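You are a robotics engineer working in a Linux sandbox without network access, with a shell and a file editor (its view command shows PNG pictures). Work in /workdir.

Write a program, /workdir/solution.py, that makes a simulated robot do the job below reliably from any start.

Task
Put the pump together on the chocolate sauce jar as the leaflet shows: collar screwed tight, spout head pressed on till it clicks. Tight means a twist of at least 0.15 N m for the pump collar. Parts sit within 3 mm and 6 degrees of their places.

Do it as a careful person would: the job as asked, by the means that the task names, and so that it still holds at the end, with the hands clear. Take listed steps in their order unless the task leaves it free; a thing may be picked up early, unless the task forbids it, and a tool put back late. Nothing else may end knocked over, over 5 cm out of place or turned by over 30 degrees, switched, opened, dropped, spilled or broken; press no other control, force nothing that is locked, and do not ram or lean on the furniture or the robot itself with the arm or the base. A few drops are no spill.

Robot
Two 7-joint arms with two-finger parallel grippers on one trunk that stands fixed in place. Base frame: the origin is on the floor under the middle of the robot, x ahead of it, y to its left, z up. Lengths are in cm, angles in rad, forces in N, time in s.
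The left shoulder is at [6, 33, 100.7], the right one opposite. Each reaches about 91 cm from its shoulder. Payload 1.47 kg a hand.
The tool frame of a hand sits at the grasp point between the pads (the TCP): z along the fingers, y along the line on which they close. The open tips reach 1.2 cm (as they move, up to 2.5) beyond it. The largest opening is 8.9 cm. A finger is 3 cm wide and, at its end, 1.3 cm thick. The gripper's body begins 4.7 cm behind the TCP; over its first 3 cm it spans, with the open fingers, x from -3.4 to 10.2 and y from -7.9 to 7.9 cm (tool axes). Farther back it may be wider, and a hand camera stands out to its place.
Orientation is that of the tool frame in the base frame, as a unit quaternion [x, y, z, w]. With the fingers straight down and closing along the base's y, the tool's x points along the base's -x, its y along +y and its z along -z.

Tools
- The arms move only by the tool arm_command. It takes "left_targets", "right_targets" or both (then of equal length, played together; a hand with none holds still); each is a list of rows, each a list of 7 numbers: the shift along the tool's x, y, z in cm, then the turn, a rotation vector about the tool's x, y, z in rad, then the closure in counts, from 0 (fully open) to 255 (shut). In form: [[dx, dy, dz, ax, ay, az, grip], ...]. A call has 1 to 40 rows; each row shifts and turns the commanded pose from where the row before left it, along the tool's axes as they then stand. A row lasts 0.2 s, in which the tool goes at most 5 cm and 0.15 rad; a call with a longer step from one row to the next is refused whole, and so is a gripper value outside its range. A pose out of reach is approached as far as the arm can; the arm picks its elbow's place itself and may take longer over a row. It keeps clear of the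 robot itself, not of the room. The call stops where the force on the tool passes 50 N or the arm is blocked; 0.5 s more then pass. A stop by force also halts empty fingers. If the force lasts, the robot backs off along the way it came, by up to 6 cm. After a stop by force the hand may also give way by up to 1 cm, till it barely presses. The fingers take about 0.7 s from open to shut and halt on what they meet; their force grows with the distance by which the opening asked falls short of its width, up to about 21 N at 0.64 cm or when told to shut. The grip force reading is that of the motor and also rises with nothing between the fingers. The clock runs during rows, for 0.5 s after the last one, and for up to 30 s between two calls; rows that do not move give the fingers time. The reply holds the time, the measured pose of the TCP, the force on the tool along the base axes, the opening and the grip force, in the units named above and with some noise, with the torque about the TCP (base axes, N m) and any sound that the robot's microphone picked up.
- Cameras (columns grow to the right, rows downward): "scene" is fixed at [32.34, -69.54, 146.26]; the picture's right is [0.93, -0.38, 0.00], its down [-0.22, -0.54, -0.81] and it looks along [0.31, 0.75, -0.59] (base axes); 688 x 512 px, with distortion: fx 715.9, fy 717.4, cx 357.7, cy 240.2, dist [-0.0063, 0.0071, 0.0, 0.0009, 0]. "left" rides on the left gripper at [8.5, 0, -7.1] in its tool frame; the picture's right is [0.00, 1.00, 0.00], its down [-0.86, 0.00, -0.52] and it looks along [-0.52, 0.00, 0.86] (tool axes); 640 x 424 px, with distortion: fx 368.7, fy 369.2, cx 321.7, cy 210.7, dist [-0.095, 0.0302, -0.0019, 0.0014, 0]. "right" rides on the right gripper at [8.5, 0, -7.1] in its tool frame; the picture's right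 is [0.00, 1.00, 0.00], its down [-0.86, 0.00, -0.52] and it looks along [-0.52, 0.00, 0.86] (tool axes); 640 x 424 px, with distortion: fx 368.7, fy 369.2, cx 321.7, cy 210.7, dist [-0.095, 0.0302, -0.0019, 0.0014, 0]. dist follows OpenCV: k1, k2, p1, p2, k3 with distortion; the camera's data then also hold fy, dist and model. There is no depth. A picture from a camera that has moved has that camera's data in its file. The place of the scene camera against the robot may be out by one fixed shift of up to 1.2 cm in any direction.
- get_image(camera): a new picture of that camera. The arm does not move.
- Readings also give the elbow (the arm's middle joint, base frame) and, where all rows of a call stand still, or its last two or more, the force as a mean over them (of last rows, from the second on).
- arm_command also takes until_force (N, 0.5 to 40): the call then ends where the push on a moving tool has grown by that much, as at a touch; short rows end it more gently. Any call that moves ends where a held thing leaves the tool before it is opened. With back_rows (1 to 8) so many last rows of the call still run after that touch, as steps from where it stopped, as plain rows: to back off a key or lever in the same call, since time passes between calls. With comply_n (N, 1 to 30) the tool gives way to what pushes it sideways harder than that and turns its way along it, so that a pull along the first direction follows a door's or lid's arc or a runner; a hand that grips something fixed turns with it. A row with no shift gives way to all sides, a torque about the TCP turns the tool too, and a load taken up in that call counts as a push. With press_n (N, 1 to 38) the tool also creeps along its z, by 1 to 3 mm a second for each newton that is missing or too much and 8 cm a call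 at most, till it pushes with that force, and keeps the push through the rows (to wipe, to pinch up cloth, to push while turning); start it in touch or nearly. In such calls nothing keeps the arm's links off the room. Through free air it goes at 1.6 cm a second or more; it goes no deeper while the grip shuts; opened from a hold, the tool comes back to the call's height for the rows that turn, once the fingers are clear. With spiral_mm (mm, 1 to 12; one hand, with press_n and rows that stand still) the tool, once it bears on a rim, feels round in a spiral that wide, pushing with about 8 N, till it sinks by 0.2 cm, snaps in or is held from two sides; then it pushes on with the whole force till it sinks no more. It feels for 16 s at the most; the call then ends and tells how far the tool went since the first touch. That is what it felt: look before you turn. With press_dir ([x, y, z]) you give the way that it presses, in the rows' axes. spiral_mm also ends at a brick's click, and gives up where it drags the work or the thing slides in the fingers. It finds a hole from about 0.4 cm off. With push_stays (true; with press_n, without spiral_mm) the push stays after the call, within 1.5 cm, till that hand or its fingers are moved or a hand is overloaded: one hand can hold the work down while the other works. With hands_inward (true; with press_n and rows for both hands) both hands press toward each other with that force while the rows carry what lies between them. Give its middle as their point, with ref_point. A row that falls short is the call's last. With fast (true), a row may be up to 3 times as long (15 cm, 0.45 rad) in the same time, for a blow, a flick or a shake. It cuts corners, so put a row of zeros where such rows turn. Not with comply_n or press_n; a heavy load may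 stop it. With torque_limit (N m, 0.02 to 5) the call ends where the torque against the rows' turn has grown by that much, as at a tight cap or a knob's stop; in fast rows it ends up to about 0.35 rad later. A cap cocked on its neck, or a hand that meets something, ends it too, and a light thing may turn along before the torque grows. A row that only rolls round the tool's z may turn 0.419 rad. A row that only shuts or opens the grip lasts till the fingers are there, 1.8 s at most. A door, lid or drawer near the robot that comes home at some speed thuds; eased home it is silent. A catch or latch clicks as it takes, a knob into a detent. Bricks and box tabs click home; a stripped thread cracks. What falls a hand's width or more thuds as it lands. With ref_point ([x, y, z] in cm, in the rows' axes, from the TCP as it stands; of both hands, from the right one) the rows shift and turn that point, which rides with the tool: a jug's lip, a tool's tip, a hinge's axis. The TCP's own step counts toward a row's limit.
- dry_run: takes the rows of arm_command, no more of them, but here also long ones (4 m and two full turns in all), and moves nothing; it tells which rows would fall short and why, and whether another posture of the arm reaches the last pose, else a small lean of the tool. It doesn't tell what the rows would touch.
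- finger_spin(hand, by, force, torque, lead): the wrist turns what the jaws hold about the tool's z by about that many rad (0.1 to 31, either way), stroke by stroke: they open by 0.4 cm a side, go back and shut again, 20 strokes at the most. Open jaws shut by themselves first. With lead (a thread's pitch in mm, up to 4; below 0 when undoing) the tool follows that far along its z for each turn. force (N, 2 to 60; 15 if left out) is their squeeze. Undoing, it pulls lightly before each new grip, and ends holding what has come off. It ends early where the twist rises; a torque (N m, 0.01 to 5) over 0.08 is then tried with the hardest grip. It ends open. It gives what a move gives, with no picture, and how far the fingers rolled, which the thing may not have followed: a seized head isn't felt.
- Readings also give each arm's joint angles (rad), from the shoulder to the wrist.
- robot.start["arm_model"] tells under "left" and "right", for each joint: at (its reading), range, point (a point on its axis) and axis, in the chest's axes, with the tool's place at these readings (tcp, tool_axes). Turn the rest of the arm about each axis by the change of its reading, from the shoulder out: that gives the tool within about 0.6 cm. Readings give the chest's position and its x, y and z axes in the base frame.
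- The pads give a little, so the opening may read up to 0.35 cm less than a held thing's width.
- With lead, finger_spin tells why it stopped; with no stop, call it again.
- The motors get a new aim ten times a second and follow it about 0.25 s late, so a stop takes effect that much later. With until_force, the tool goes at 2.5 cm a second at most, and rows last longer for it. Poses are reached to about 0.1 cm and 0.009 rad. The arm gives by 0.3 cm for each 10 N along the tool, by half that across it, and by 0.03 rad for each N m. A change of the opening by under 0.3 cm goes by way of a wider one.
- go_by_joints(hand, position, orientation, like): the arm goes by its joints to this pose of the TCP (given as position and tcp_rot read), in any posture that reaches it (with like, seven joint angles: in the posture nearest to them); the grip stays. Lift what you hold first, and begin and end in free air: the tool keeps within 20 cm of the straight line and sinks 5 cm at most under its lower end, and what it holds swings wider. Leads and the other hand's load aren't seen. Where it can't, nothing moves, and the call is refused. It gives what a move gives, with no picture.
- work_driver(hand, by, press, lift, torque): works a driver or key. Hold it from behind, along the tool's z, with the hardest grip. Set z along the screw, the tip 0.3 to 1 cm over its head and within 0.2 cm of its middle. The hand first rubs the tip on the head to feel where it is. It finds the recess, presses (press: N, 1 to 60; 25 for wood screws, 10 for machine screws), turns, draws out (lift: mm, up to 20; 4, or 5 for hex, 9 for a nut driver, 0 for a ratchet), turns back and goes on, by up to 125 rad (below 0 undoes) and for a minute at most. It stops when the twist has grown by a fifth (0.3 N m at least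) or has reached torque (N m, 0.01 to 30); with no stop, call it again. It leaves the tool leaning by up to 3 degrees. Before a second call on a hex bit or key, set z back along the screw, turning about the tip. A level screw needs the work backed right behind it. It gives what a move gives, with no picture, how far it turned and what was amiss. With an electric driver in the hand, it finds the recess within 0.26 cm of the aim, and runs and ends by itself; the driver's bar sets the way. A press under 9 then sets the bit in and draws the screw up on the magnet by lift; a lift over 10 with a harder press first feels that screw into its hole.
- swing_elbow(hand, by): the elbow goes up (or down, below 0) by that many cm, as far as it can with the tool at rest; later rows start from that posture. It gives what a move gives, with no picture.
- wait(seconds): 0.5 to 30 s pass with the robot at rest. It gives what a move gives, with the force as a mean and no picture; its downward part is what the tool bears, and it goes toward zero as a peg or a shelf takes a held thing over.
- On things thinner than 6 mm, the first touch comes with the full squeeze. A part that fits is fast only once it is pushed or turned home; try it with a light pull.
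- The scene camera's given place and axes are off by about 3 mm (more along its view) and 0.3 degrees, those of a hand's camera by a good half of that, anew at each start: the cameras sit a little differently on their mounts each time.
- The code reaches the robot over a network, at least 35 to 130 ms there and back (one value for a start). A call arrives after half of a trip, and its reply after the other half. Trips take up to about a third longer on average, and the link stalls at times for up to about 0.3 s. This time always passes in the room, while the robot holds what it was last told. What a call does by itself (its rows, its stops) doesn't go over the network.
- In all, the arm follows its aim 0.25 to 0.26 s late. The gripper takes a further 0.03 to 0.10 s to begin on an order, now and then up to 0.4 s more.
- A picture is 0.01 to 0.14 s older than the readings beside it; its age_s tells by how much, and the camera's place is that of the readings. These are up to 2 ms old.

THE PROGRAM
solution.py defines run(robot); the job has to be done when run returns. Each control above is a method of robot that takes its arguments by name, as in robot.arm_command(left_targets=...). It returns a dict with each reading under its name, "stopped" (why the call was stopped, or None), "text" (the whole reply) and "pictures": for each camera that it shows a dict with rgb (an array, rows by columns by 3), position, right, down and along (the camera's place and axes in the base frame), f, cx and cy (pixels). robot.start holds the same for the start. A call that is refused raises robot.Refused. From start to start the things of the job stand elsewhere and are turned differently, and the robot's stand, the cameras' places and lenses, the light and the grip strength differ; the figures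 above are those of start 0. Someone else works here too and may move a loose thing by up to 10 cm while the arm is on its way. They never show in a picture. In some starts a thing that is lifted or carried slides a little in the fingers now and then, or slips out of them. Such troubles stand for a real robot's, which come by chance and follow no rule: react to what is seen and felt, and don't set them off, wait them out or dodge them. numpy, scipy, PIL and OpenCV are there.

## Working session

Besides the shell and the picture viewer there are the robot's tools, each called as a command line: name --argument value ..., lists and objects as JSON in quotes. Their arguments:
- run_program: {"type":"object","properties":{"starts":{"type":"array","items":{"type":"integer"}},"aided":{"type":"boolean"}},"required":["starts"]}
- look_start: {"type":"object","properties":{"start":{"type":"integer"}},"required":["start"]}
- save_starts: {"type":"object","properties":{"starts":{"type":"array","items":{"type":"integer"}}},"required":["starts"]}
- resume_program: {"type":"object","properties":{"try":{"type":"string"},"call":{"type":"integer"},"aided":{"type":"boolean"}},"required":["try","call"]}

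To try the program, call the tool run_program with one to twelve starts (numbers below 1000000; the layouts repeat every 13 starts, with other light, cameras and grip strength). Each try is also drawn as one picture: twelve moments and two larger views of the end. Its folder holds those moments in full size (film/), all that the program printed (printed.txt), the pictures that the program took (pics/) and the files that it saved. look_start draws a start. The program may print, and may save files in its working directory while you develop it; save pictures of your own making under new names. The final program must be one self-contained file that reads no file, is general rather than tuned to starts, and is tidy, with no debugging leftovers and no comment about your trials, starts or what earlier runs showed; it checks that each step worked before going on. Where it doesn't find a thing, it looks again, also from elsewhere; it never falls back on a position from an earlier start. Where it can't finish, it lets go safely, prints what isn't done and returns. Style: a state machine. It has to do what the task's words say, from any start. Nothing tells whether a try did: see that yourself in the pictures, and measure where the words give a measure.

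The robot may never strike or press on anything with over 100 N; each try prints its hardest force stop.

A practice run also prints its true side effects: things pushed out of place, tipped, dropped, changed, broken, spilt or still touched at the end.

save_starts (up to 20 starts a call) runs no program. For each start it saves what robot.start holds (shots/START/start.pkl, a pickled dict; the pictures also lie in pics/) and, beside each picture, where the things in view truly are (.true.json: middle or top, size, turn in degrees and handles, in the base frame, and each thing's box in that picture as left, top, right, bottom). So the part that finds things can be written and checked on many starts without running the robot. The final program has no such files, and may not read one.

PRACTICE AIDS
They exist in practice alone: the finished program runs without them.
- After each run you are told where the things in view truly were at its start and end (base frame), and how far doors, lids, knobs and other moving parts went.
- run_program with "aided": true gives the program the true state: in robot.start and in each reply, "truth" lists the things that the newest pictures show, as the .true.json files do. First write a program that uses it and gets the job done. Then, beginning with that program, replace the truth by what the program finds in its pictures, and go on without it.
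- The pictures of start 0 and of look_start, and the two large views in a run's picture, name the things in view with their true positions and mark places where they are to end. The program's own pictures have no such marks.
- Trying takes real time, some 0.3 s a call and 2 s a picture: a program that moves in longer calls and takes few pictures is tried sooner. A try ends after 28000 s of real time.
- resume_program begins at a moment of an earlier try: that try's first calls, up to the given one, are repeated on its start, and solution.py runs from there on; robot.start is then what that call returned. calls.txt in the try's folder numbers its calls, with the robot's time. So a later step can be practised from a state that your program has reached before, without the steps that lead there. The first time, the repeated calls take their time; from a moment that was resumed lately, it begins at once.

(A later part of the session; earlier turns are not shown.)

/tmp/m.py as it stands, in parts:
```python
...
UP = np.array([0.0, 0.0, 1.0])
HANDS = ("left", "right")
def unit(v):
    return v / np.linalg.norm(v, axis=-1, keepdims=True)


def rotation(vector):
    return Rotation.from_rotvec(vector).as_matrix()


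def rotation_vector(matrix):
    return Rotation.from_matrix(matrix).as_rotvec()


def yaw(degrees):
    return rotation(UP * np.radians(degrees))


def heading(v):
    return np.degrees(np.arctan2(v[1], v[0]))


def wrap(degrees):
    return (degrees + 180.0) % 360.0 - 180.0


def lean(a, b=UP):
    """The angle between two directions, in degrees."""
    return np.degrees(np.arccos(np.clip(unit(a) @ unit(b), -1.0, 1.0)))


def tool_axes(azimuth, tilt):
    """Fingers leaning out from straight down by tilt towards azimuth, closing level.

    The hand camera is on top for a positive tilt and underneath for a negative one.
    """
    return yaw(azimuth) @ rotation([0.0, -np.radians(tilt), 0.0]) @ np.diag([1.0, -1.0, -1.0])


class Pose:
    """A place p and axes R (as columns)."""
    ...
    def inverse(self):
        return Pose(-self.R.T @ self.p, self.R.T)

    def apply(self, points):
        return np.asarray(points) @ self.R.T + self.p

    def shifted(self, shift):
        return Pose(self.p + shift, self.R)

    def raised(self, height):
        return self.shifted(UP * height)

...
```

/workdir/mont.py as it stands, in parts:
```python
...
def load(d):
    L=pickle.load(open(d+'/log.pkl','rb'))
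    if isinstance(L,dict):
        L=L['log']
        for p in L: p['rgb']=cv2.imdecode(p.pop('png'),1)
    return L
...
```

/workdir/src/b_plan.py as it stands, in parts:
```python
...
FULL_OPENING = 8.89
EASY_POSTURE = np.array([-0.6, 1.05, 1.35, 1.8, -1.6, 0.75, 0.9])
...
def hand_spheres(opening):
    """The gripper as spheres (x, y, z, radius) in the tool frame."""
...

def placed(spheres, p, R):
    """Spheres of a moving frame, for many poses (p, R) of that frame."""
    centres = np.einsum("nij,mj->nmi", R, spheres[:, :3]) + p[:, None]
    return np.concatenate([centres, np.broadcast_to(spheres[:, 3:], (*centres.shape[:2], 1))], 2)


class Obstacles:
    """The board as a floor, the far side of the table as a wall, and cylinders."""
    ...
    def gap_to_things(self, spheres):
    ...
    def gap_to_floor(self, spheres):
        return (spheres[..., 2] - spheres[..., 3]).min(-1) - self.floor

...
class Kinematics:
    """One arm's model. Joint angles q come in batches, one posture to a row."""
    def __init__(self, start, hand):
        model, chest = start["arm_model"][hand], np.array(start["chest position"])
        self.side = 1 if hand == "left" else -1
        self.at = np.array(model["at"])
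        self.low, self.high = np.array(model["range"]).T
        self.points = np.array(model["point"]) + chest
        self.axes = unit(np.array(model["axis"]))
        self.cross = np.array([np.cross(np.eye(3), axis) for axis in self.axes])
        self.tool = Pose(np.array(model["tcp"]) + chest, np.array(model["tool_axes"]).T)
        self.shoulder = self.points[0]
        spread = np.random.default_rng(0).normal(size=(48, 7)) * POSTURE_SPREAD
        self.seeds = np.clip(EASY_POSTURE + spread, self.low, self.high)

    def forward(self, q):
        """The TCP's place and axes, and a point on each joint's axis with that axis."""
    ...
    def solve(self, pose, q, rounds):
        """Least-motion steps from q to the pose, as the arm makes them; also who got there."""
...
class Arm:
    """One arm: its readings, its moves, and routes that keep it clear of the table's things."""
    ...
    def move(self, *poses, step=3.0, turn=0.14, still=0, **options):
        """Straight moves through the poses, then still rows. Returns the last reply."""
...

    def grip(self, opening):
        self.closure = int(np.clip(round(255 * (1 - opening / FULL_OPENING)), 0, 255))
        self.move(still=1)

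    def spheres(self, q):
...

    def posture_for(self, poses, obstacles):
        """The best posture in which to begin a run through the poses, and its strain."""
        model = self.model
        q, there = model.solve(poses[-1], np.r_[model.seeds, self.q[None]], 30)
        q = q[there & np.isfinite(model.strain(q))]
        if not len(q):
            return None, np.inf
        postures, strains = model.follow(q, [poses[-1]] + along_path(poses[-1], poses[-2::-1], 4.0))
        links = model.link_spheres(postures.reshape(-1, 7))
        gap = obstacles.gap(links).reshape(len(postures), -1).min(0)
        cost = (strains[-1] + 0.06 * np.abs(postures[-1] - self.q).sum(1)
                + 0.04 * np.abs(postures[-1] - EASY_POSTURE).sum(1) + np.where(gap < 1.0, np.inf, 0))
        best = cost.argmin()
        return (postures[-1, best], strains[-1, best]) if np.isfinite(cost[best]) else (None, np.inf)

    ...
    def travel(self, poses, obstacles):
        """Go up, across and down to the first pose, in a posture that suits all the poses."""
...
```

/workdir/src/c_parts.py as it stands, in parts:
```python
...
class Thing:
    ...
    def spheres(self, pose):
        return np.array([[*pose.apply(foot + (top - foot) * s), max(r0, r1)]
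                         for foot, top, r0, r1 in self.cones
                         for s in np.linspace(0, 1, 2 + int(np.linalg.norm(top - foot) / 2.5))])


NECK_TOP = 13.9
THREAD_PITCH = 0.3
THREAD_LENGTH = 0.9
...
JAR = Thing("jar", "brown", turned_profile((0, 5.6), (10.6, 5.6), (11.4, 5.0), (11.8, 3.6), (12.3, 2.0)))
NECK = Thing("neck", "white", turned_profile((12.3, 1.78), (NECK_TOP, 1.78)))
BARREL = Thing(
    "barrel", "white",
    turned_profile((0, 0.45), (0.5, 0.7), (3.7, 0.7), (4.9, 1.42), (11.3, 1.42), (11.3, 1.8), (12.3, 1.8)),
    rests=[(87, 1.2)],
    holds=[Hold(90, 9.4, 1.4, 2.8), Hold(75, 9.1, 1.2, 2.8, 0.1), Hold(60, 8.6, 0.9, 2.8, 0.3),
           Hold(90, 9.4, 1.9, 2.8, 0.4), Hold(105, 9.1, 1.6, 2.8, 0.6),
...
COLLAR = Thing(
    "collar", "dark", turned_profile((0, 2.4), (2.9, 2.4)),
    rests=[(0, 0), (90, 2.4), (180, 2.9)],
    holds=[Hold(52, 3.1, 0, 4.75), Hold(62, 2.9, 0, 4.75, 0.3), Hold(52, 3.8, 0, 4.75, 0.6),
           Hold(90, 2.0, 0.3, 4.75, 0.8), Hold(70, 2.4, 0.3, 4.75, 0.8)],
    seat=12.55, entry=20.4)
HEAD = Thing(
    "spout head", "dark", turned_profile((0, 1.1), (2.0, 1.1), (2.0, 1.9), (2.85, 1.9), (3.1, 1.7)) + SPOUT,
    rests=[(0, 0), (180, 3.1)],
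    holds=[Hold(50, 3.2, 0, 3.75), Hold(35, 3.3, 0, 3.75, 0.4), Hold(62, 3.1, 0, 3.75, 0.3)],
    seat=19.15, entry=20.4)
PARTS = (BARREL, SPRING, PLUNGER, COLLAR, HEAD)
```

```bash
cd /workdir && python3 - <<'E'
s=open('src/b_plan.py').read()
# batch helpers and closed-loop settling
s=s.replace('''    def grip(self, opening):
        self.closure = int(np.clip(round(255 * (1 - opening / FULL_OPENING)), 0, 255))
        self.move(still=1)
''','''    def settle(self, pose, tolerance=0.06):
        """Take out what the arm has fallen short of a pose in free air."""
        for _ in range(3):
            error = self.pose.inverse() @ pose
            if np.linalg.norm(error.p) < tolerance and np.linalg.norm(rotation_vector(error.R)) < 0.008:
                break
            self.aim = self.pose
            self.move(pose, still=1)

    def grip(self, opening):
        closure = int(np.clip(round(255 * (1 - opening / FULL_OPENING)), 0, 255))
        if closure != self.closure:
            self.closure = closure
            self.move(still=1)
''')
s=s.replace('''    def posture_for(self, poses, obstacles):''','''    def strains(self, poses):
        """For each pose, the strain of the easiest posture that reaches it."""
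        seeds = self.model.seeds[:10]
        many = Pose(*(np.repeat(a, len(seeds), 0) for a in stacked(poses)))
        q, there = self.model.solve(many, np.tile(seeds, (len(poses), 1)), 22)
        return np.where(there, self.model.strain(q), np.inf).reshape(len(poses), -1).min(1)

    def posture_for(self, poses, obstacles):''')
s=s.replace('''def placed(spheres, p, R):''','''def stacked(poses):
    return np.array([pose.p for pose in poses]), np.array([pose.R for pose in poses])


def placed(spheres, p, R):''')
s=s.replace('''        self.seeds = np.clip(EASY_POSTURE + spread, self.low, self.high)''','''        spread[:6] = 0
        spread[:6, 6] = np.tile([0.0, -2.0, -3.4], 2)
        spread[3:6, 4:6] = 1.6, -1.6
        self.seeds = np.clip(EASY_POSTURE + spread, self.low, self.high)''')
open('src/b_plan.py','w').write(s)
E
cat > src/e_job.py <<'E'
# ---------------------------------------------------------------------------
# The job
# ---------------------------------------------------------------------------


class State(enum.Enum):
    START = enum.auto()
    SURVEY = enum.auto()
    PICK = enum.auto()
    CARRY = enum.auto()
    INSERT = enum.auto()
    SCREW = enum.auto()
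    PRESS = enum.auto()
    CHECK = enum.auto()
    AIM = enum.auto()
    DONE = enum.auto()


class Stuck(Exception):
    """The job cannot go on."""


@dataclass
class Grasp:
    cost: float
    arm: Arm
    hold: Hold
    azimuth: float
    opening: float

    def tool(self, part_pose):
        return part_pose @ self.hold.tool(self.azimuth)


LOOK_HEIGHT = 7.0


class Job:
    def __init__(self, robot):
        self.robot = robot
        readings = dict(robot.start)
        self.arms = [Arm(robot, hand, readings) for hand in HANDS]
        self.arms[0].other, self.arms[1].other = self.arms[::-1]
        self.eyes = Eyes(robot)
        self.jar = None
        self.wall = None
        self.places = {}
        self.bumps = []
        self.fitted = []
        self.arm = None
        self.held = None

    @property
    def part(self):
        return PARTS[len(self.fitted)]

    def run(self):
        state = State.START
        for _ in range(60):
            print('STATE', state.name, self.part.name if len(self.fitted) < 5 else '')
            state = getattr(self, state.name.lower())()
            if state is State.DONE:
                break
        for arm in self.arms:
            self.park(arm)

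    # -- the room ----------------------------------------------------------

    def obstacles(self, without=None):
        if self.jar is None:
            return Obstacles(min(arm.pose.p[2] for arm in self.arms) - 12, 90, [])
        cylinders = JAR.cylinders(self.jar) + NECK.cylinders(self.jar) + self.bumps
        for part in self.fitted:
            cylinders += part.cylinders(self.jar.raised(part.seat))
        for part, pose in self.places.items():
            if part is not without:
                cylinders += part.cylinders(pose)
        return Obstacles(self.jar.p[2], self.wall, cylinders)

    def go(self, arm, *poses):
        return arm.travel(list(poses), self.obstacles())

    def park(self, arm):
        pose = Pose([42, arm.model.side * 42, self.jar.p[2] + 32], tool_axes(0, 30))
        if np.linalg.norm(arm.pose.p - pose.p) > 2:
            self.go(arm, pose)

    def facing(self, arm):
        return heading(self.jar.p - arm.model.shoulder)

    def viewpoint(self, azimuth, tilt, height, distance):
        """The tool pose whose camera sees the pump's axis at that height in mid picture."""
        R = tool_axes(azimuth, tilt)
        return Pose(self.jar.p + UP * height - R @ (CAMERA_PLACE + CAMERA_LOOK * distance), R)

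    # -- states ------------------------------------------------------------

    def start(self):
        views = []
        for arm in self.arms:
            self.go(arm, Pose([50, arm.model.side * 19, 106], tool_axes(0, 38)))
            views.append(self.eyes.view(arm, 'survey'))
        self.jar = self.eyes.find_jar(views)
        self.wall = self.jar.p[0] + 21
        self.places = self.eyes.find_parts(views, PARTS)
        for arm in self.arms:
            self.park(arm.other)
            for turn, tilt in ((-35, 45), (0, 75), (35, 45)):
                if self.go(arm, self.viewpoint(self.facing(arm) + turn, tilt, NECK_TOP, 21)):
                    self.eyes.view(arm, 'calib')
        return State.PICK

    def survey(self):
        views = []
        for arm in self.arms:
            self.park(arm.other)
            arm.grip(FULL_OPENING)
            self.go(arm, Pose([50, self.jar.p[1] + arm.model.side * 19, 106], tool_axes(0, 38)))
            views.append(self.eyes.view(arm, 'survey'))
        self.jar = self.eyes.find_jar(views)
        self.places = self.eyes.find_parts(views, PARTS[len(self.fitted):])
        return State.PICK

    def placements(self, arm, held, part):
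        """Turns of the part on the pump with their cost, the best first."""
        own = heading(held.inverse().R[:, 1]) + 90
        turns = self.facing(arm) - own + np.arange(-60, 61, 15)
        tools = [Pose(self.jar.p + UP * part.entry, yaw(turn)) @ held.inverse() for turn in turns]
        costs = arm.strains(tools) + np.abs(np.arange(-60, 61, 15)) / 150
        return [(costs[i], turns[i]) for i in costs.argsort() if np.isfinite(costs[i])]

    def grasps(self, part):
        """Ways to take the part where it is that also let it be fitted, the best first."""
        pose, obstacles = self.places[part], self.obstacles(part)
        options = []
        for hold in part.holds:
            azimuths = np.arange(0, 360, 10)
            if part is HEAD:
                azimuths = azimuths[np.abs(wrap(2 * azimuths)) <= 80]
            p, R = stacked([pose @ hold.tool(azimuth) for azimuth in azimuths])
            for slack in (2.2, 1.1):
                opened, shut = hand_spheres(hold.width + slack), hand_spheres(hold.width)
                floor = np.minimum(*(obstacles.gap_to_floor(placed(s, p, R)) for s in (opened, shut)))
                gap = np.min([obstacles.gap_to_things(placed(opened, p + UP * up, R))
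                              for up in (0, 2, 4, 7, 10)], 0)
                cost = (hold.cost + (0.5 if slack < 2 else 0) + np.maximum(0, 1.8 - gap)
                        + 2 * np.maximum(0, 0.4 - floor))
                options += [(cost[i], hold, azimuths[i], hold.width + slack)
                            for i in np.flatnonzero((floor > 0.12) & (gap > 0.3))]
        best = {}
        for option in sorted(options, key=lambda option: option[0]):
            best.setdefault(option[1:3], option)
        options, grasps = list(best.values()), []
        for arm in self.arms if options else ():
            tools = [pose @ hold.tool(azimuth) for _, hold, azimuth, _ in options]
            strains = arm.strains(tools)
            fitting = {}
            for (cost, hold, azimuth, opening), tool, strain in zip(options, tools, strains):
                if np.isfinite(strain):
                    if hold.tilt not in fitting:
                        ways = self.placements(arm, hold.tool(0).inverse(), part)
                        fitting[hold.tilt] = ways[0][0] if ways else np.inf
                    across = max(0, 12 - arm.model.side * pose.p[1]) / 40
                    grasps.append(Grasp(cost + strain + fitting[hold.tilt] + across, arm, hold, azimuth, opening))
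        return sorted((g for g in grasps if np.isfinite(g.cost)), key=lambda g: g.cost)

    def pick(self):
        part = self.part
        pose = self.places[part]
        for grasp in self.grasps(part)[:10]:
            arm, tool = grasp.arm, grasp.tool(pose)
            self.park(arm.other)
            arm.grip(grasp.opening)
            if self.go(arm, tool.raised(LOOK_HEIGHT), tool):
                break
        else:
            raise Stuck(f"no way to take the {part.name}")
        print('grasp', grasp.arm.hand, round(grasp.cost, 2), grasp.hold, grasp.azimuth, grasp.opening)
        seen = self.eyes.find_near(arm, part, pose)
        if seen is None:
            return State.SURVEY
        self.places[part] = seen
        if np.linalg.norm(seen.p - pose.p) > 1.2 or lean(seen.R[:, 0], pose.R[:, 0]) > 12:
            return State.PICK
        tool = grasp.tool(seen)
        arm.move(tool.raised(LOOK_HEIGHT - 1))
        if arm.move(tool, step=1.0, until_force=5)["stopped"]:
            arm.move(tool.raised(LOOK_HEIGHT))
            return State.SURVEY
        arm.settle(tool, 0.12)
        held = arm.pose.inverse() @ seen
        arm.grip(0)
        self.eyes.view(arm, 'gripped')
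        if abs(arm.opening - grasp.hold.width) > 0.4:
            arm.grip(grasp.opening)
            arm.move(tool.raised(LOOK_HEIGHT))
            return State.SURVEY
        held.p[1] = 0
        self.arm, self.held = arm, held
        del self.places[part]
        arm.load = part.spheres(held)
        arm.move(arm.aim.raised(1.5), arm.aim.raised(4.5), step=1.0)
        self.eyes.view(arm, 'lifted')
        return State.CARRY

    def lost(self):
        if self.arm.opening > 0.6:
            return False
        self.arm.load, self.held = np.zeros((0, 4)), None
        return True

    def holding(self, height, turn, place=None):
        """The tool pose that holds the part upright on the pump's axis."""
        place = self.jar.p if place is None else place
        return Pose([*place[:2], self.jar.p[2] + height], yaw(turn)) @ self.held.inverse()

    def carry(self):
        arm, part = self.arm, self.part
        if self.lost():
            return State.SURVEY
        for _, turn in self.placements(arm, self.held, part):
            over = self.holding(part.entry + 2.5, turn)
            back = unit(over.axis * [1, 1, 0])
            if self.go(arm, over.shifted(-5.5 * back + UP * 1.5), over, self.holding(part.entry - 4, turn)):
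                break
        else:
            raise Stuck(f"no way to bring the {part.name} to the jar")
        self.turn = turn
        self.eyes.view(arm, 'target')
        if self.lost():
            return State.SURVEY
        self.jar = self.eyes.find_jar([])
        over = self.holding(part.entry + 1.2, turn)
        arm.move(over.raised(1.3), over)
        side = heading(over.axis) + 90 * arm.model.side
        for off in (0, 20, 40):
            if self.go(arm.other, self.viewpoint(side - off * arm.model.side, 88, part.entry, 25)):
                arm.other.grip(FULL_OPENING)
                self.eyes.view(arm.other, 'side')
                break
        self.eyes.view(arm, 'over')
        if self.lost():
            return State.SURVEY
        self.held = self.eyes.in_hand(arm, part, self.held)
        return State.INSERT

    def insert(self):
        arm, part, turn = self.arm, self.part, self.turn
        place = self.eyes.find_tip(self.jar) if part in (COLLAR, HEAD) else self.jar.p
        over = self.holding(part.entry + 0.7, turn, place)
        arm.move(over, still=1)
        arm.settle(over)
        if part is HEAD:
            return State.PRESS
        if part is COLLAR:
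            arm.move(self.holding(part.entry - 3.5, turn, place), step=0.4, until_force=4)
            arm.move(self.holding(15.5, turn), self.holding(part.seat, turn), step=0.3, until_force=4)
            return State.SCREW
        heights = np.arange(part.entry, part.seat - 0.4, -0.1)
        gaps = self.obstacles().gap(placed(hand_spheres(arm.opening),
                                           *stacked([self.holding(h, turn) for h in heights])))
        lowest = heights[gaps > 0.35].min()
        arm.move(self.holding(lowest, turn), step=0.4, until_force=4)
        print('lowest', lowest, (arm.pose @ self.held).p[2] - self.jar.p[2])
        self.let_go(4)
        return State.CHECK

    def let_go(self, lift):
        arm = self.arm
        arm.grip(arm.opening + 2.2)
        arm.load, self.held = np.zeros((0, 4)), None
        arm.move(arm.aim.raised(lift))

    def screw(self):
        arm = self.arm
        start = heading(arm.pose.R[:, 1]) + 90
        print('engaged at', (arm.pose @ self.held).p[2] - self.jar.p[2])
        axis = (arm.pose @ self.held).p
        arm.move(arm.aim.turned(yaw(-30), axis).raised(-0.1), turn=0.08)
        turned, middle = 30, self.facing(arm)
        self.held, arm.load = None, np.zeros((0, 4))

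        def at(azimuth, sunk):
            height = COLLAR.seat + THREAD_LENGTH + 3.1 - min(sunk / 360 * THREAD_PITCH, THREAD_LENGTH)
            return Pose(self.jar.p + UP * height, tool_axes(azimuth, 52))

        for stroke in range(16):
            arm.grip(6.6)
            arm.move(at(middle + 50, turned), still=1)
            if stroke % 4 == 0:
                self.eyes.view(arm, 'stroke')
                self.jar = self.eyes.find_jar([])
            arm.settle(at(middle + 50, turned), 0.1)
            arm.grip(0)
            reply = arm.move(at(middle - 50, turned + 100), turn=0.1, torque_limit=0.13)
            turned += wrap(middle + 50 - heading(arm.pose.R[:, 1]) - 90)
            if reply["stopped"]:
                print('stop at', turned)
                if turned > 900:
                    break
        down = (arm.pose.R.T @ -UP).tolist()
        for _ in range(2):
            arm.grip(6.6)
            arm.aim = arm.pose
            arm.move(at(middle + 10, 1e4), still=1)
            arm.settle(at(middle + 10, 1e4), 0.1)
            arm.grip(0)
            arm.move(still=6, press_n=11, press_dir=down, push_stays=True)
            arm.move(arm.aim.turned(yaw(-10), arm.aim.p), turn=0.03, press_n=11, press_dir=down, torque_limit=0.26)
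        arm.grip(6.6)
        arm.aim = arm.pose
        arm.move(arm.aim.shifted(-arm.aim.axis * 4), arm.aim.shifted(-arm.aim.axis * 6 + UP * 3))
        return State.CHECK

    def press(self):
        arm = self.arm
        arm.move(arm.aim.raised(-2.2), step=0.3, until_force=4)
        reply = arm.move(still=12, press_n=18, press_dir=(arm.pose.R.T @ -UP).tolist())
        print('pressed to', (arm.pose @ self.held).p[2] - self.jar.p[2])
        self.let_go(4)
        return State.CHECK

    def check(self):
        arm = self.arm
        self.fitted.append(self.part)
        if self.go(arm, self.viewpoint(self.facing(arm), 75, 17, 22)):
            self.eyes.view(arm, 'check')
        if len(self.fitted) == 5:
            if self.go(arm, self.viewpoint(0, 40, 21, 22)):
                self.eyes.view(arm, 'spout')
            return State.DONE
        return State.PICK


def run(robot):
    Job(robot).run()
E
cat > truth_eyes.py <<'E'
CAMERA_PLACE = np.array([8.5, 0, -7.1]); CAMERA_LOOK = np.array([-0.5165, 0, 0.8563])
TN={'barrel':'pump barrel','spring':'pump spring','plunger':'pump plunger','collar':'pump collar','spout head':'spout head'}
def frame(a):
    a=unit(a); u=unit(-UP+a*a[2]); return np.c_[u,np.cross(a,u),a]
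def true_pose(t,part):
    tl=np.radians(t['tilt']); an=np.radians(t['yaw']-90)
    if t['tilt']<15: R=yaw(t['yaw']-90) if part is HEAD else np.eye(3)
    else: R=frame(np.array([np.cos(an)*np.sin(tl),np.sin(an)*np.sin(tl),np.cos(tl)+1e-6]))
    return Pose(np.array(t['centre'])-R@[2.2 if part is HEAD else 0,0,part.length/2],R)
class Eyes:
    def __init__(s,r): s.r=r
    def view(s,arm,tag): s.r.tag=tag; s.r.get_image(camera=arm.hand)
    def find_jar(s,views):
        t=s.r.truth['chocolate sauce jar']; return Pose([*t['centre'][:2],74.8],yaw(t['yaw']-90))
    def find_parts(s,views,parts): return {p:true_pose(s.r.truth[TN[p.name]],p) for p in parts if TN[p.name] in s.r.truth}
    def find_near(s,arm,part,pose):
        s.view(arm,'near'); return true_pose(s.r.truth[TN[part.name]],part) if TN[part.name] in s.r.log[-1]['seen'] else None
    def in_hand(s,arm,part,held):
        t=s.r.truth[TN[part.name]]; P=arm.pose@held; P.p=P.p+np.array(t['centre'])-P.apply([2.2 if part is HEAD else 0,0,part.length/2]); h=arm.pose.inverse()@P; h.p[1]=0; return h
    def find_tip(s,jar):
        c=np.array(s.r.truth['pump plunger']['centre']); return jar.p+(c-jar.p)*1.7
E
cat > dev.py <<'E'
import pickle, time, traceback
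np.set_printoptions(precision=2,suppress=True,linewidth=220)
class Spy:
    """Development wrapper: logs calls and pictures."""
    def __init__(s,robot):
        s.r=robot; s.start=robot.start; s.Refused=robot.Refused; s.log=[]; s.truth={}; s.state={}; s.n=0; s.tag=''; s.see(robot.start)
    def see(s,o):
        s.state.update({k:v for k,v in o.items() if k not in('pictures','text','arm_model','truth')})
        for t in o.get('truth') or []: s.truth[t['name']]=t
    def __getattr__(s,name):
        def call(**k):
            try: o=getattr(s.r,name)(**k)
            except s.Refused as e: print('   !! refused',name,e); raise
            if name!='dry_run': s.n+=1
            s.see(o)
            extra=[l.split('; the commanded')[0] for l in o['text'].split('\n') if not l.startswith(('left_','right_','chest','clock','left joints allow','right joints allow'))]
            if name=='get_image':
                p=dict(o['pictures'][k['camera']]); p.update(tag=s.tag,cam=k['camera'],state=dict(s.state),truth=dict(s.truth),seen=[t['name'] for t in o.get('truth') or []],call=s.n); s.log.append(p)
                inh=[]
                for h in HANDS:
                    T=Pose(o[h+'_position'],Rotation.from_quat(o[h+'_tcp_rot']).as_matrix()).inverse()
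                    if o[h+'_gripper_force']>8: inh+=[(t['name'][-6:],T.apply(t['centre']),t['tilt']) for t in o.get('truth') or [] if t['name'][-3:] not in('ard','jar') and np.linalg.norm(T.apply(t['centre']))<5.5]
                print(f'  #{s.n} pic',len(s.log)-1,k['camera'],s.tag,*(['INHAND',*inh] if inh else []))
            elif name!='dry_run':
                h=k.get('hand') or ('left' if 'left_targets' in k else 'right')
                R=Rotation.from_quat(o[h+'_tcp_rot']).as_matrix(); opt={a:b for a,b in k.items() if a not in('left_targets','right_targets','hand','position','orientation','like','press_dir','push_stays')}
                if name[0]=='g' and np.abs(np.array(o[h+'_joint angles'])-k['like']).max()>.15: extra.append('!! other posture')
                print(f'  #{s.n} t={o["clock"]}',name[:5],h[0],len(k.get(h+'_targets',[])),opt or '',np.array(o[h+'_position']),'az %.1f tilt %.1f'%(heading(R[:,1])+90,lean(R[:,2],-UP)),'F',o[h+'_wrist_force'],'M',o[h+'_moment'],'w',o[h+'_width'],o[h+'_gripper_force'],*(['q',np.array(o[h+'_joint angles'])] if name[0]=='g' else []),*extra)
            return o
        return call
    def save(s):
        for p in s.log: p['png']=cv2.imencode('.png',p.pop('rgb'))[1]
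        pickle.dump({'log':s.log,'start':{k:v for k,v in s.start.items() if k!='pictures'}},open('log.pkl','wb'))
real_run=run
def run(robot):
    import io,contextlib
    spy=Spy(robot); out=io.StringIO()
    try:
        with contextlib.redirect_stdout(out):
            try: real_run(spy)
            except Exception: print(traceback.format_exc()); print('CRASH')
    finally:
        spy.save(); open('trace.txt','w').write(out.getvalue()); print(out.getvalue().strip().split('\n')[-1][:150])
E
cat > mock.py <<'E'
import json,sys
class Mock:
    class Refused(Exception): pass
    def __init__(s,i):
        s.start=pickle.load(open(f'/workdir/shots/{i}/start.pkl','rb')); s.k={h:Kinematics(s.start,h) for h in HANDS}
        T={}
        for c in ['scene','left','right']:
            for t in json.load(open(f'/workdir/shots/{i}/pics/000_{c}.true.json'))['things']: T[t['name']]=t
        c=np.array(T['pump plunger']['centre'])+[7,-14,2.7]
        T.setdefault('chocolate sauce jar',dict(name='chocolate sauce jar',centre=list(c),yaw=-90,tilt=0))
        s.start['truth']=list(T.values()); s.T=T; s.held={}
        s.q={h:np.array(s.start[h+'_joint angles']) for h in HANDS}; s.w={h:8.89 for h in HANDS}; s.clock=0; s.strokes=0
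    def pose(s,h):
        p,R,_,_=s.k[h].forward(s.q[h][None]); return Pose(p[0],R[0])
    def reply(s):
        o={'stopped':None,'text':'','clock':round(s.clock,1),'pictures':{}}
        for h in HANDS:
            P=s.pose(h)
            if h in s.held: n,c=s.held[h]; s.T[n]=dict(s.T[n],centre=list(P.apply(c)))
            o.update({h+'_position':P.p,h+'_tcp_rot':Rotation.from_matrix(P.R).as_quat(),h+'_joint angles':s.q[h],h+'_width':round(s.w[h],2),h+'_wrist_force':[0,0,0],h+'_moment':[0,0,0],h+'_gripper_force':0})
        o['truth']=list(s.T.values())
        return o
    def arm_command(s,**k):
        h='left' if 'left_targets' in k else 'right'; P=s.pose(h)
        for r in k[h+'_targets']:
            P=P@Pose(r[:3],rotation(r[3:6])); q,ok=s.k[h].solve(P,s.q[h][None],4); s.q[h]=q[0]; s.clock+=.2
            if not ok[0]: print('   !! short',h,P.p,q)
        if r[6]<255: s.w[h]=8.89*(1-r[6]/255); s.held.pop(h,None)
        elif h not in s.held:
            p=JOB.part; s.w[h]=p.holds[0].width if not hasattr(JOB,'gw') else JOB.gw; s.held[h]=(TN[p.name],P.inverse().apply(s.T[TN[p.name]]['centre']))
            if p is BARREL and np.linalg.norm(s.held[h][1])>5: s.w[h]=3.55
        s.clock+=.5; o=s.reply()
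        if 'torque_limit' in k:
            s.strokes+=1
            if s.strokes>10: o['stopped']='torque'
        return o
    def go_by_joints(s,hand,position,orientation,like):
        s.clock+=.4+1.3*np.abs(s.q[hand]-like).max(); s.q[hand]=np.array(like); return s.reply()
    def get_image(s,camera):
        o=s.reply(); o['pictures']={camera:dict(s.start['pictures'][camera])}; return o
for i in map(int,sys.argv[1:]):
    t=time.time(); print('STATE ==========',i); spy=Spy(Mock(i)); JOB=Job(spy)
    try: JOB.run()
    except Stuck as e: print('STATE stuck',e)
    print('STATE end calls',spy.n,'clock',spy.state['clock'],'cpu %.0f'%(time.time()-t))
E
cat src/a_geometry.py src/b_plan.py src/c_parts.py truth_eyes.py src/e_job.py dev.py > solution.py; cat solution.py mock.py > /tmp/m.py; (OMP_NUM_THREADS=1 python3 /tmp/m.py 0 1 2 3 4 5 6 > /tmp/o1.txt 2>&1 & OMP_NUM_THREADS=1 python3 /tmp/m.py 7 8 9 10 11 12 > /tmp/o2.txt 2>&1; wait); cat /tmp/o1.txt /tmp/o2.txt | grep -E "^grasp|=====|stuck|end|short|Error|SURVEY|line" | sed 's/Hold(//;s/np.float64//' | cut -c1-130
```

```text
STATE ========== 0
grasp right 0.79 tilt=90, height=9.4, depth=1.4, width=2.8, cost=0.0) 10 5.0
grasp left 0.06 tilt=50, height=4.3, depth=0, width=1.77, cost=0.0) 280 3.97
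grasp left 0.0 tilt=50, height=7.6, depth=0, width=1.13, cost=0.0) 0 3.33
grasp right 0.0 tilt=52, height=3.1, depth=0, width=4.75, cost=0.0) 0 6.95
grasp left 0.2 tilt=50, height=3.2, depth=0, width=3.75, cost=0.0) 140 5.95
STATE end calls 352 clock 354.0 cpu 19
STATE ========== 1
grasp left 0.76 tilt=70, height=12.0, depth=1.2, width=3.55, cost=0.5) 0 5.75
grasp left 0.0 tilt=50, height=4.3, depth=0, width=1.77, cost=0.0) 260 3.97
grasp left 0.0 tilt=50, height=7.6, depth=0, width=1.13, cost=0.0) 0 3.33
grasp left 0.0 tilt=52, height=3.1, depth=0, width=4.75, cost=0.0) 0 6.95
grasp right 0.0 tilt=50, height=3.2, depth=0, width=3.75, cost=0.0) 20 5.95
STATE end calls 378 clock 376.0 cpu 25
STATE ========== 2
grasp left 0.59 tilt=75, height=9.1, depth=1.2, width=2.8, cost=0.1) 0 5.0
grasp left 0.0 tilt=50, height=4.3, depth=0, width=1.77, cost=0.0) 0 3.97
grasp left 0.0 tilt=50, height=7.6, depth=0, width=1.13, cost=0.0) 0 3.33
grasp right 0.0 tilt=52, height=3.1, depth=0, width=4.75, cost=0.0) 0 6.95
grasp left 0.18 tilt=50, height=3.2, depth=0, width=3.75, cost=0.0) 0 5.95
STATE end calls 385 clock 375.5 cpu 26
STATE ========== 3
grasp left 0.1 tilt=90, height=9.4, depth=1.4, width=2.8, cost=0.0) 0 5.0
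grasp left 0.04 tilt=50, height=4.3, depth=0, width=1.77, cost=0.0) 10 3.97
grasp left 0.0 tilt=50, height=7.6, depth=0, width=1.13, cost=0.0) 0 3.33
grasp right 0.25 tilt=52, height=3.1, depth=0, width=4.75, cost=0.0) 0 6.95
   !! short right [69.5   1.   90.91] [[ 0.29  1.36 -0.5   0.31 -1.79 -1.17  1.83]]
   !! short right [69.5   1.   90.91] [[ 0.37  1.2  -0.5   0.71 -1.72 -1.22  1.52]]
   !! short right [69.5   1.   90.91] [[ 0.29  1.38 -0.55  0.31 -1.7  -1.28  1.72]]
   !! short right [67.18  1.11 90.37] [[ 0.39  1.21 -0.56  0.71 -1.65 -1.26  1.51]]
   !! short right [69.5   1.   90.91] [[ 0.29  1.38 -0.6   0.31 -1.65 -1.29  1.72]]
   !! short right [69.5   1.   90.91] [[ 0.4   1.22 -0.6   0.71 -1.61 -1.27  1.5 ]]
   !! short right [67.1   1.04 90.43] [[ 0.3   1.39 -0.62  0.31 -1.62 -1.3   1.72]]
   !! short right [69.5   1.   90.91] [[ 0.4   1.22 -0.61  0.71 -1.6  -1.28  1.5 ]]
   !! short right [69.5   1.   90.91] [[ 0.3   1.39 -0.63  0.31 -1.61 -1.3   1.72]]
   !! short right [67.25  1.05 90.46] [[ 0.4   1.23 -0.62  0.71 -1.59 -1.28  1.5 ]]
   !! short right [69.5   1.   90.91] [[ 0.3   1.39 -0.64  0.31 -1.6  -1.3   1.72]]
   !! short right [69.5   1.   90.91] [[ 0.4   1.23 -0.62  0.71 -1.58 -1.28  1.5 ]]
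   !! short right [67.12  1.03 90.37] [[ 0.29  1.38 -0.57  0.31 -1.67 -1.29  1.72]]
   !! short right [69.5   1.   90.83] [[ 0.39  1.22 -0.57  0.71 -1.63 -1.26  1.5 ]]
   !! short right [69.5   1.   90.83] [[ 0.29  1.39 -0.61  0.31 -1.64 -1.29  1.72]]
   !! short right [67.22  1.07 90.35] [[ 0.4   1.22 -0.6   0.71 -1.61 -1.27  1.5 ]]
   !! short right [69.5   1.   90.83] [[ 0.3   1.39 -0.62  0.31 -1.62 -1.3   1.72]]
   !! short right [69.5   1.   90.83] [[ 0.4   1.23 -0.61  0.71 -1.59 -1.28  1.5 ]]
   !! short right [67.12  1.03 90.36] [[ 0.3   1.39 -0.63  0.31 -1.61 -1.3   1.72]]
   !! short right [69.5   1.   90.83] [[ 0.4   1.23 -0.62  0.71 -1.59 -1.28  1.5 ]]
   !! short right [69.5   1.   90.83] [[ 0.3   1.39 -0.64  0.31 -1.6  -1.3   1.72]]
   !! short right [65.02  1.09 89.94] [[ 0.2   1.52 -0.68 -0.05 -1.64 -1.24  2.  ]]
   !! short right [65.02  1.09 89.93] [[ 0.02  1.71 -0.76 -0.05 -1.73 -1.2   2.41]]
   !! short right [65.02  1.09 89.93] [[-0.32  2.01 -0.93 -0.05 -1.9  -1.24  3.02]]
   !! short right [65.02  1.09 89.92] [[-0.94  2.06 -1.15 -0.05 -2.12 -1.5   3.05]]
   !! short right [65.02  1.09 89.92] [[-1.75  2.06 -1.27 -0.05 -2.23 -1.66  3.05]]
   !! short right [65.02  1.09 89.91] [[-2.73  2.06 -1.44 -0.05 -2.41 -1.66  3.05]]
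   !! short right [65.02  1.09 89.91] [[-3.05  2.06 -1.72 -0.05 -2.67 -1.66  3.05]]
   !! short right [65.02  1.09 89.91] [[-3.05  1.97 -2.01 -0.05 -2.92 -1.66  3.05]]
   !! short right [65.02  1.09 89.9 ] [[-3.05  1.6  -2.17 -0.05 -3.05 -1.66  3.05]]
   !! short right [65.02  1.09 89.9 ] [[-3.05  1.03 -2.11 -0.05 -2.97 -1.66  3.05]]
   !! short right [65.02  1.09 89.89] [[-3.05  0.57 -1.71 -0.05 -2.54 -1.66  3.05]]
   !! short right [65.02  1.09 89.89] [[-3.05  0.58 -1.04 -0.05 -1.91 -1.66  3.05]]
   !! short right [65.02  1.09 89.88] [[-3.05  1.25 -0.35 -0.05 -1.33 -1.66  3.05]]
   !! short right [65.02  1.09 89.88] [[-3.05  2.06 -0.26 -0.05 -1.26 -1.66  3.05]]
   !! short right [65.02  1.09 89.87] [[-3.05  2.06 -0.31 -0.05 -1.32 -1.66  3.05]]
   !! short right [65.02  1.09 89.87] [[-3.05  2.06 -0.37 -0.05 -1.41 -1.66  3.05]]
   !! short right [65.02  1.09 89.86] [[-3.05  2.06 -0.45 -0.05 -1.51 -1.66  3.05]]
   !! short right [65.02  1.09 89.86] [[-3.05  2.06 -0.55 -0.05 -1.62 -1.66  3.05]]
   !! short right [-34.36 -58.37  66.62] [[-3.05  2.06 -0.5  -0.01 -1.57 -1.66  2.91]]
   !! short right [-34.37 -58.37  66.62] [[-3.05  2.06 -0.44  0.1  -1.53 -1.66  2.74]]
   !! short right [-34.38 -58.36  66.62] [[-3.    1.98 -0.36  0.4  -1.52 -1.66  2.47]]
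   !! short right [-34.39 -58.36  66.62] [[-2.97  1.83 -0.23  0.8  -1.58 -1.66  2.16]]
   !! short right [-34.4  -58.36  66.62] [[-3.04  2.05 -0.15  0.4  -1.62 -1.66  2.26]]
   !! short right [-34.41 -58.35  66.62] [[-3.02  1.87 -0.1   0.8  -1.62 -1.66  1.97]]
   !! short right [-34.43 -58.35  66.62] [[-3.05  2.06 -0.05  0.4  -1.63 -1.66  2.09]]
   !! short right [-34.44 -58.35  66.62] [[-3.05  1.88 -0.02  0.8  -1.63 -1.66  1.8 ]]
   !! short right [-34.45 -58.34  66.62] [[-3.05  2.06  0.03  0.4  -1.63 -1.66  1.93]]
   !! short right [-34.46 -58.34  66.62] [[-3.05  1.88  0.04  0.8  -1.63 -1.66  1.65]]
   !! short right [-34.47 -58.34  66.61] [[-3.04  2.06  0.08  0.4  -1.63 -1.66  1.78]]
   !! short right [-34.48 -58.33  66.61] [[-3.05  1.88  0.08  0.8  -1.64 -1.66  1.5 ]]
   !! short right [-34.49 -58.33  66.61] [[-3.03  2.06  0.12  0.4  -1.64 -1.66  1.63]]
   !! short right [-34.49 -58.33  66.61] [[-3.05  1.88  0.11  0.8  -1.65 -1.66  1.38]]
   !! short right [-32.49 -60.88  70.58] [[-3.05  1.82  0.11  0.95 -1.73 -1.66  1.26]]
   !! short right [-30.   -59.37  71.08] [[-3.05  1.78  0.12  1.07 -1.82 -1.66  1.16]]
   !! short right [-27.51 -57.86  71.57] [[-3.05  1.74  0.12  1.17 -1.91 -1.66  1.06]]
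   !! short right [-25.02 -56.35  72.07] [[-3.05  1.71  0.11  1.27 -2.   -1.66  0.96]]
   !! short right [-22.54 -54.85  72.56] [[-3.05  1.68  0.09  1.35 -2.08 -1.66  0.86]]
   !! short right [-20.05 -53.34  73.06] [[-3.05  1.65  0.07  1.43 -2.15 -1.66  0.77]]
   !! short right [-17.56 -51.83  73.55] [[-3.05  1.63  0.05  1.51 -2.23 -1.66  0.67]]
   !! short right [-15.07 -50.32  74.05] [[-3.05  1.6   0.02  1.59 -2.3  -1.66  0.58]]
   !! short right [-12.59 -48.81  74.54] [[-3.05  1.58 -0.01  1.66 -2.37 -1.66  0.48]]
   !! short right [-10.1  -47.3   75.04] [[-3.05  1.56 -0.04  1.74 -2.44 -1.66  0.39]]
   !! short right [ -7.61 -45.79  75.53] [[-3.05  1.53 -0.07  1.81 -2.51 -1.66  0.3 ]]
   !! short right [ -5.12 -44.28  76.03] [[-3.05  1.51 -0.09  1.88 -2.57 -1.66  0.22]]
   !! short right [ -2.64 -42.77  76.53] [[-3.05  1.5  -0.11  1.95 -2.63 -1.63  0.14]]
   !! short right [ 22.24 -27.68  81.48] [[-2.88  1.45 -0.16  2.62 -3.05 -0.71 -0.16]]
   !! short right [ 24.73 -26.17  81.98] [[-2.84  1.48 -0.16  2.68 -3.05 -0.58 -0.19]]
   !! short right [ 42.14 -15.6   85.44] [[-2.43  2.06  0.37  2.85 -2.72  0.55 -0.17]]
   !! short right [ 44.63 -14.09  85.94] [[-2.22  2.06  0.61  2.8  -2.63  0.66 -0.08]]
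   !! short right [ 47.11 -12.58  86.43] [[-1.87  2.06  0.96  2.7  -2.55  0.67  0.1 ]]
   !! short right [ 49.6  -11.07  86.93] [[-1.58  2.06  1.19  2.58 -2.46  0.64  0.22]]
   !! short right [52.09 -9.57 87.43] [[-1.42  2.06  1.32  2.47 -2.32  0.65  0.18]]
grasp right 0.0 tilt=50, height=3.2, depth=0, width=3.75, cost=0.0) 150 5.95
STATE end calls 378 clock 388.0 cpu 18
STATE ========== 4
grasp right 0.84 tilt=90, height=9.4, depth=1.9, width=2.8, cost=0.4) 340 5.0
grasp left 0.27 tilt=50, height=4.3, depth=0, width=1.77, cost=0.0) 270 3.97
grasp left 0.0 tilt=50, height=7.6, depth=0, width=1.13, cost=0.0) 0 3.33
grasp right 0.0 tilt=52, height=3.1, depth=0, width=4.75, cost=0.0) 0 6.95
   !! short right [69.5   1.   90.99] [[ 0.37  0.72 -0.12  1.47 -1.77 -0.38  1.58]]
   !! short right [69.5   1.   90.99] [[ 0.29  1.37 -0.48  0.29 -1.81 -1.17  1.85]]
   !! short right [69.5   1.   90.99] [[ 0.37  1.21 -0.48  0.69 -1.73 -1.22  1.54]]
   !! short right [69.5   1.   90.99] [[ 0.29  1.39 -0.55  0.29 -1.71 -1.29  1.74]]
   !! short right [67.13  1.13 90.44] [[ 0.38  1.22 -0.55  0.69 -1.66 -1.26  1.52]]
   !! short right [69.5   1.   90.99] [[ 0.29  1.39 -0.59  0.29 -1.65 -1.29  1.73]]
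   !! short right [69.5   1.   90.99] [[ 0.39  1.23 -0.59  0.69 -1.62 -1.27  1.52]]
   !! short right [67.15  1.05 90.52] [[ 0.29  1.4  -0.62  0.29 -1.63 -1.3   1.73]]
   !! short right [69.5   1.   90.99] [[ 0.39  1.23 -0.61  0.69 -1.6  -1.28  1.52]]
   !! short right [69.5   1.   90.99] [[ 0.29  1.4  -0.63  0.29 -1.61 -1.3   1.73]]
   !! short right [67.22  1.05 90.54] [[ 0.4   1.24 -0.62  0.69 -1.59 -1.28  1.52]]
   !! short right [69.5   1.   90.99] [[ 0.29  1.4  -0.64  0.29 -1.61 -1.3   1.73]]
   !! short right [69.5   1.   90.99] [[ 0.4   1.24 -0.62  0.69 -1.59 -1.28  1.52]]
   !! short right [67.18  1.03 90.47] [[ 0.28  1.39 -0.57  0.29 -1.67 -1.29  1.73]]
   !! short right [69.5   1.   90.91] [[ 0.39  1.23 -0.58  0.69 -1.63 -1.27  1.52]]
   !! short right [69.5   1.   90.91] [[ 0.29  1.4  -0.61  0.29 -1.64 -1.3   1.73]]
   !! short right [67.2   1.07 90.44] [[ 0.39  1.23 -0.6   0.69 -1.61 -1.28  1.52]]
   !! short right [69.5   1.   90.91] [[ 0.29  1.4  -0.63  0.29 -1.62 -1.3   1.73]]
   !! short right [69.5   1.   90.91] [[ 0.4   1.24 -0.61  0.69 -1.59 -1.28  1.52]]
   !! short right [67.17  1.04 90.46] [[ 0.29  1.4  -0.63  0.29 -1.61 -1.3   1.73]]
   !! short right [69.5   1.   90.91] [[ 0.4   1.24 -0.62  0.69 -1.59 -1.28  1.52]]
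   !! short right [69.5   1.   90.91] [[ 0.29  1.4  -0.64  0.29 -1.6  -1.3   1.73]]
   !! short right [64.98  1.09 90.03] [[ 0.19  1.52 -0.68 -0.05 -1.64 -1.24  2.01]]
   !! short right [64.98  1.09 90.02] [[ 0.01  1.72 -0.77 -0.05 -1.73 -1.2   2.43]]
   !! short right [64.98  1.09 90.02] [[-0.34  2.03 -0.94 -0.05 -1.9  -1.25  3.04]]
   !! short right [64.98  1.09 90.01] [[-0.97  2.06 -1.15 -0.05 -2.12 -1.51  3.05]]
   !! short right [64.98  1.09 90.01] [[-1.78  2.06 -1.27 -0.05 -2.24 -1.66  3.05]]
   !! short right [64.98  1.09 90.01] [[-2.76  2.06 -1.46 -0.05 -2.42 -1.66  3.05]]
   !! short right [64.98  1.09 90.  ] [[-3.05  2.06 -1.74 -0.05 -2.68 -1.66  3.05]]
   !! short right [64.98  1.09 90.  ] [[-3.05  1.96 -2.02 -0.05 -2.93 -1.66  3.05]]
   !! short right [64.98  1.09 89.99] [[-3.05  1.56 -2.17 -0.05 -3.05 -1.66  3.05]]
   !! short right [64.98  1.09 89.99] [[-3.05  1.   -2.09 -0.05 -2.96 -1.66  3.05]]
   !! short right [64.98  1.09 89.98] [[-3.05  0.55 -1.67 -0.05 -2.49 -1.66  3.05]]
   !! short right [64.98  1.09 89.98] [[-3.05  0.6  -1.01 -0.05 -1.89 -1.66  3.05]]
   !! short right [64.98  1.09 89.97] [[-3.05  1.29 -0.36 -0.05 -1.34 -1.66  3.05]]
   !! short right [64.98  1.09 89.97] [[-3.05  2.06 -0.28 -0.05 -1.27 -1.66  3.05]]
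   !! short right [64.98  1.09 89.96] [[-3.05  2.06 -0.34 -0.05 -1.35 -1.66  3.05]]
   !! short right [64.98  1.09 89.96] [[-3.05  2.06 -0.4  -0.05 -1.44 -1.66  3.05]]
   !! short right [64.98  1.09 89.95] [[-3.05  2.06 -0.49 -0.05 -1.54 -1.66  3.05]]
   !! short right [64.98  1.09 89.95] [[-3.05  2.06 -0.58 -0.05 -1.66 -1.66  3.05]]
   !! short right [-33.77 -57.4   65.24] [[-3.05  2.06 -0.54 -0.01 -1.61 -1.66  2.91]]
   !! short right [-33.78 -57.39  65.24] [[-3.05  2.06 -0.48  0.1  -1.57 -1.66  2.74]]
   !! short right [-33.8  -57.39  65.24] [[-3.    1.99 -0.41  0.4  -1.56 -1.66  2.48]]
   !! short right [-33.81 -57.39  65.24] [[-2.96  1.83 -0.29  0.81 -1.59 -1.66  2.15]]
   !! short right [-33.82 -57.38  65.24] [[-3.04  2.04 -0.22  0.41 -1.62 -1.66  2.26]]
   !! short right [-33.83 -57.38  65.24] [[-3.01  1.87 -0.17  0.81 -1.62 -1.66  1.96]]
   !! short right [-33.84 -57.38  65.24] [[-3.05  2.06 -0.12  0.41 -1.63 -1.66  2.08]]
   !! short right [-33.85 -57.38  65.24] [[-3.03  1.88 -0.09  0.81 -1.62 -1.66  1.8 ]]
   !! short right [-33.86 -57.37  65.24] [[-3.05  2.06 -0.04  0.41 -1.63 -1.66  1.93]]
   !! short right [-33.88 -57.37  65.24] [[-3.05  1.88 -0.03  0.81 -1.63 -1.66  1.65]]
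   !! short right [-33.89 -57.37  65.24] [[-3.05  2.06  0.01  0.41 -1.63 -1.66  1.78]]
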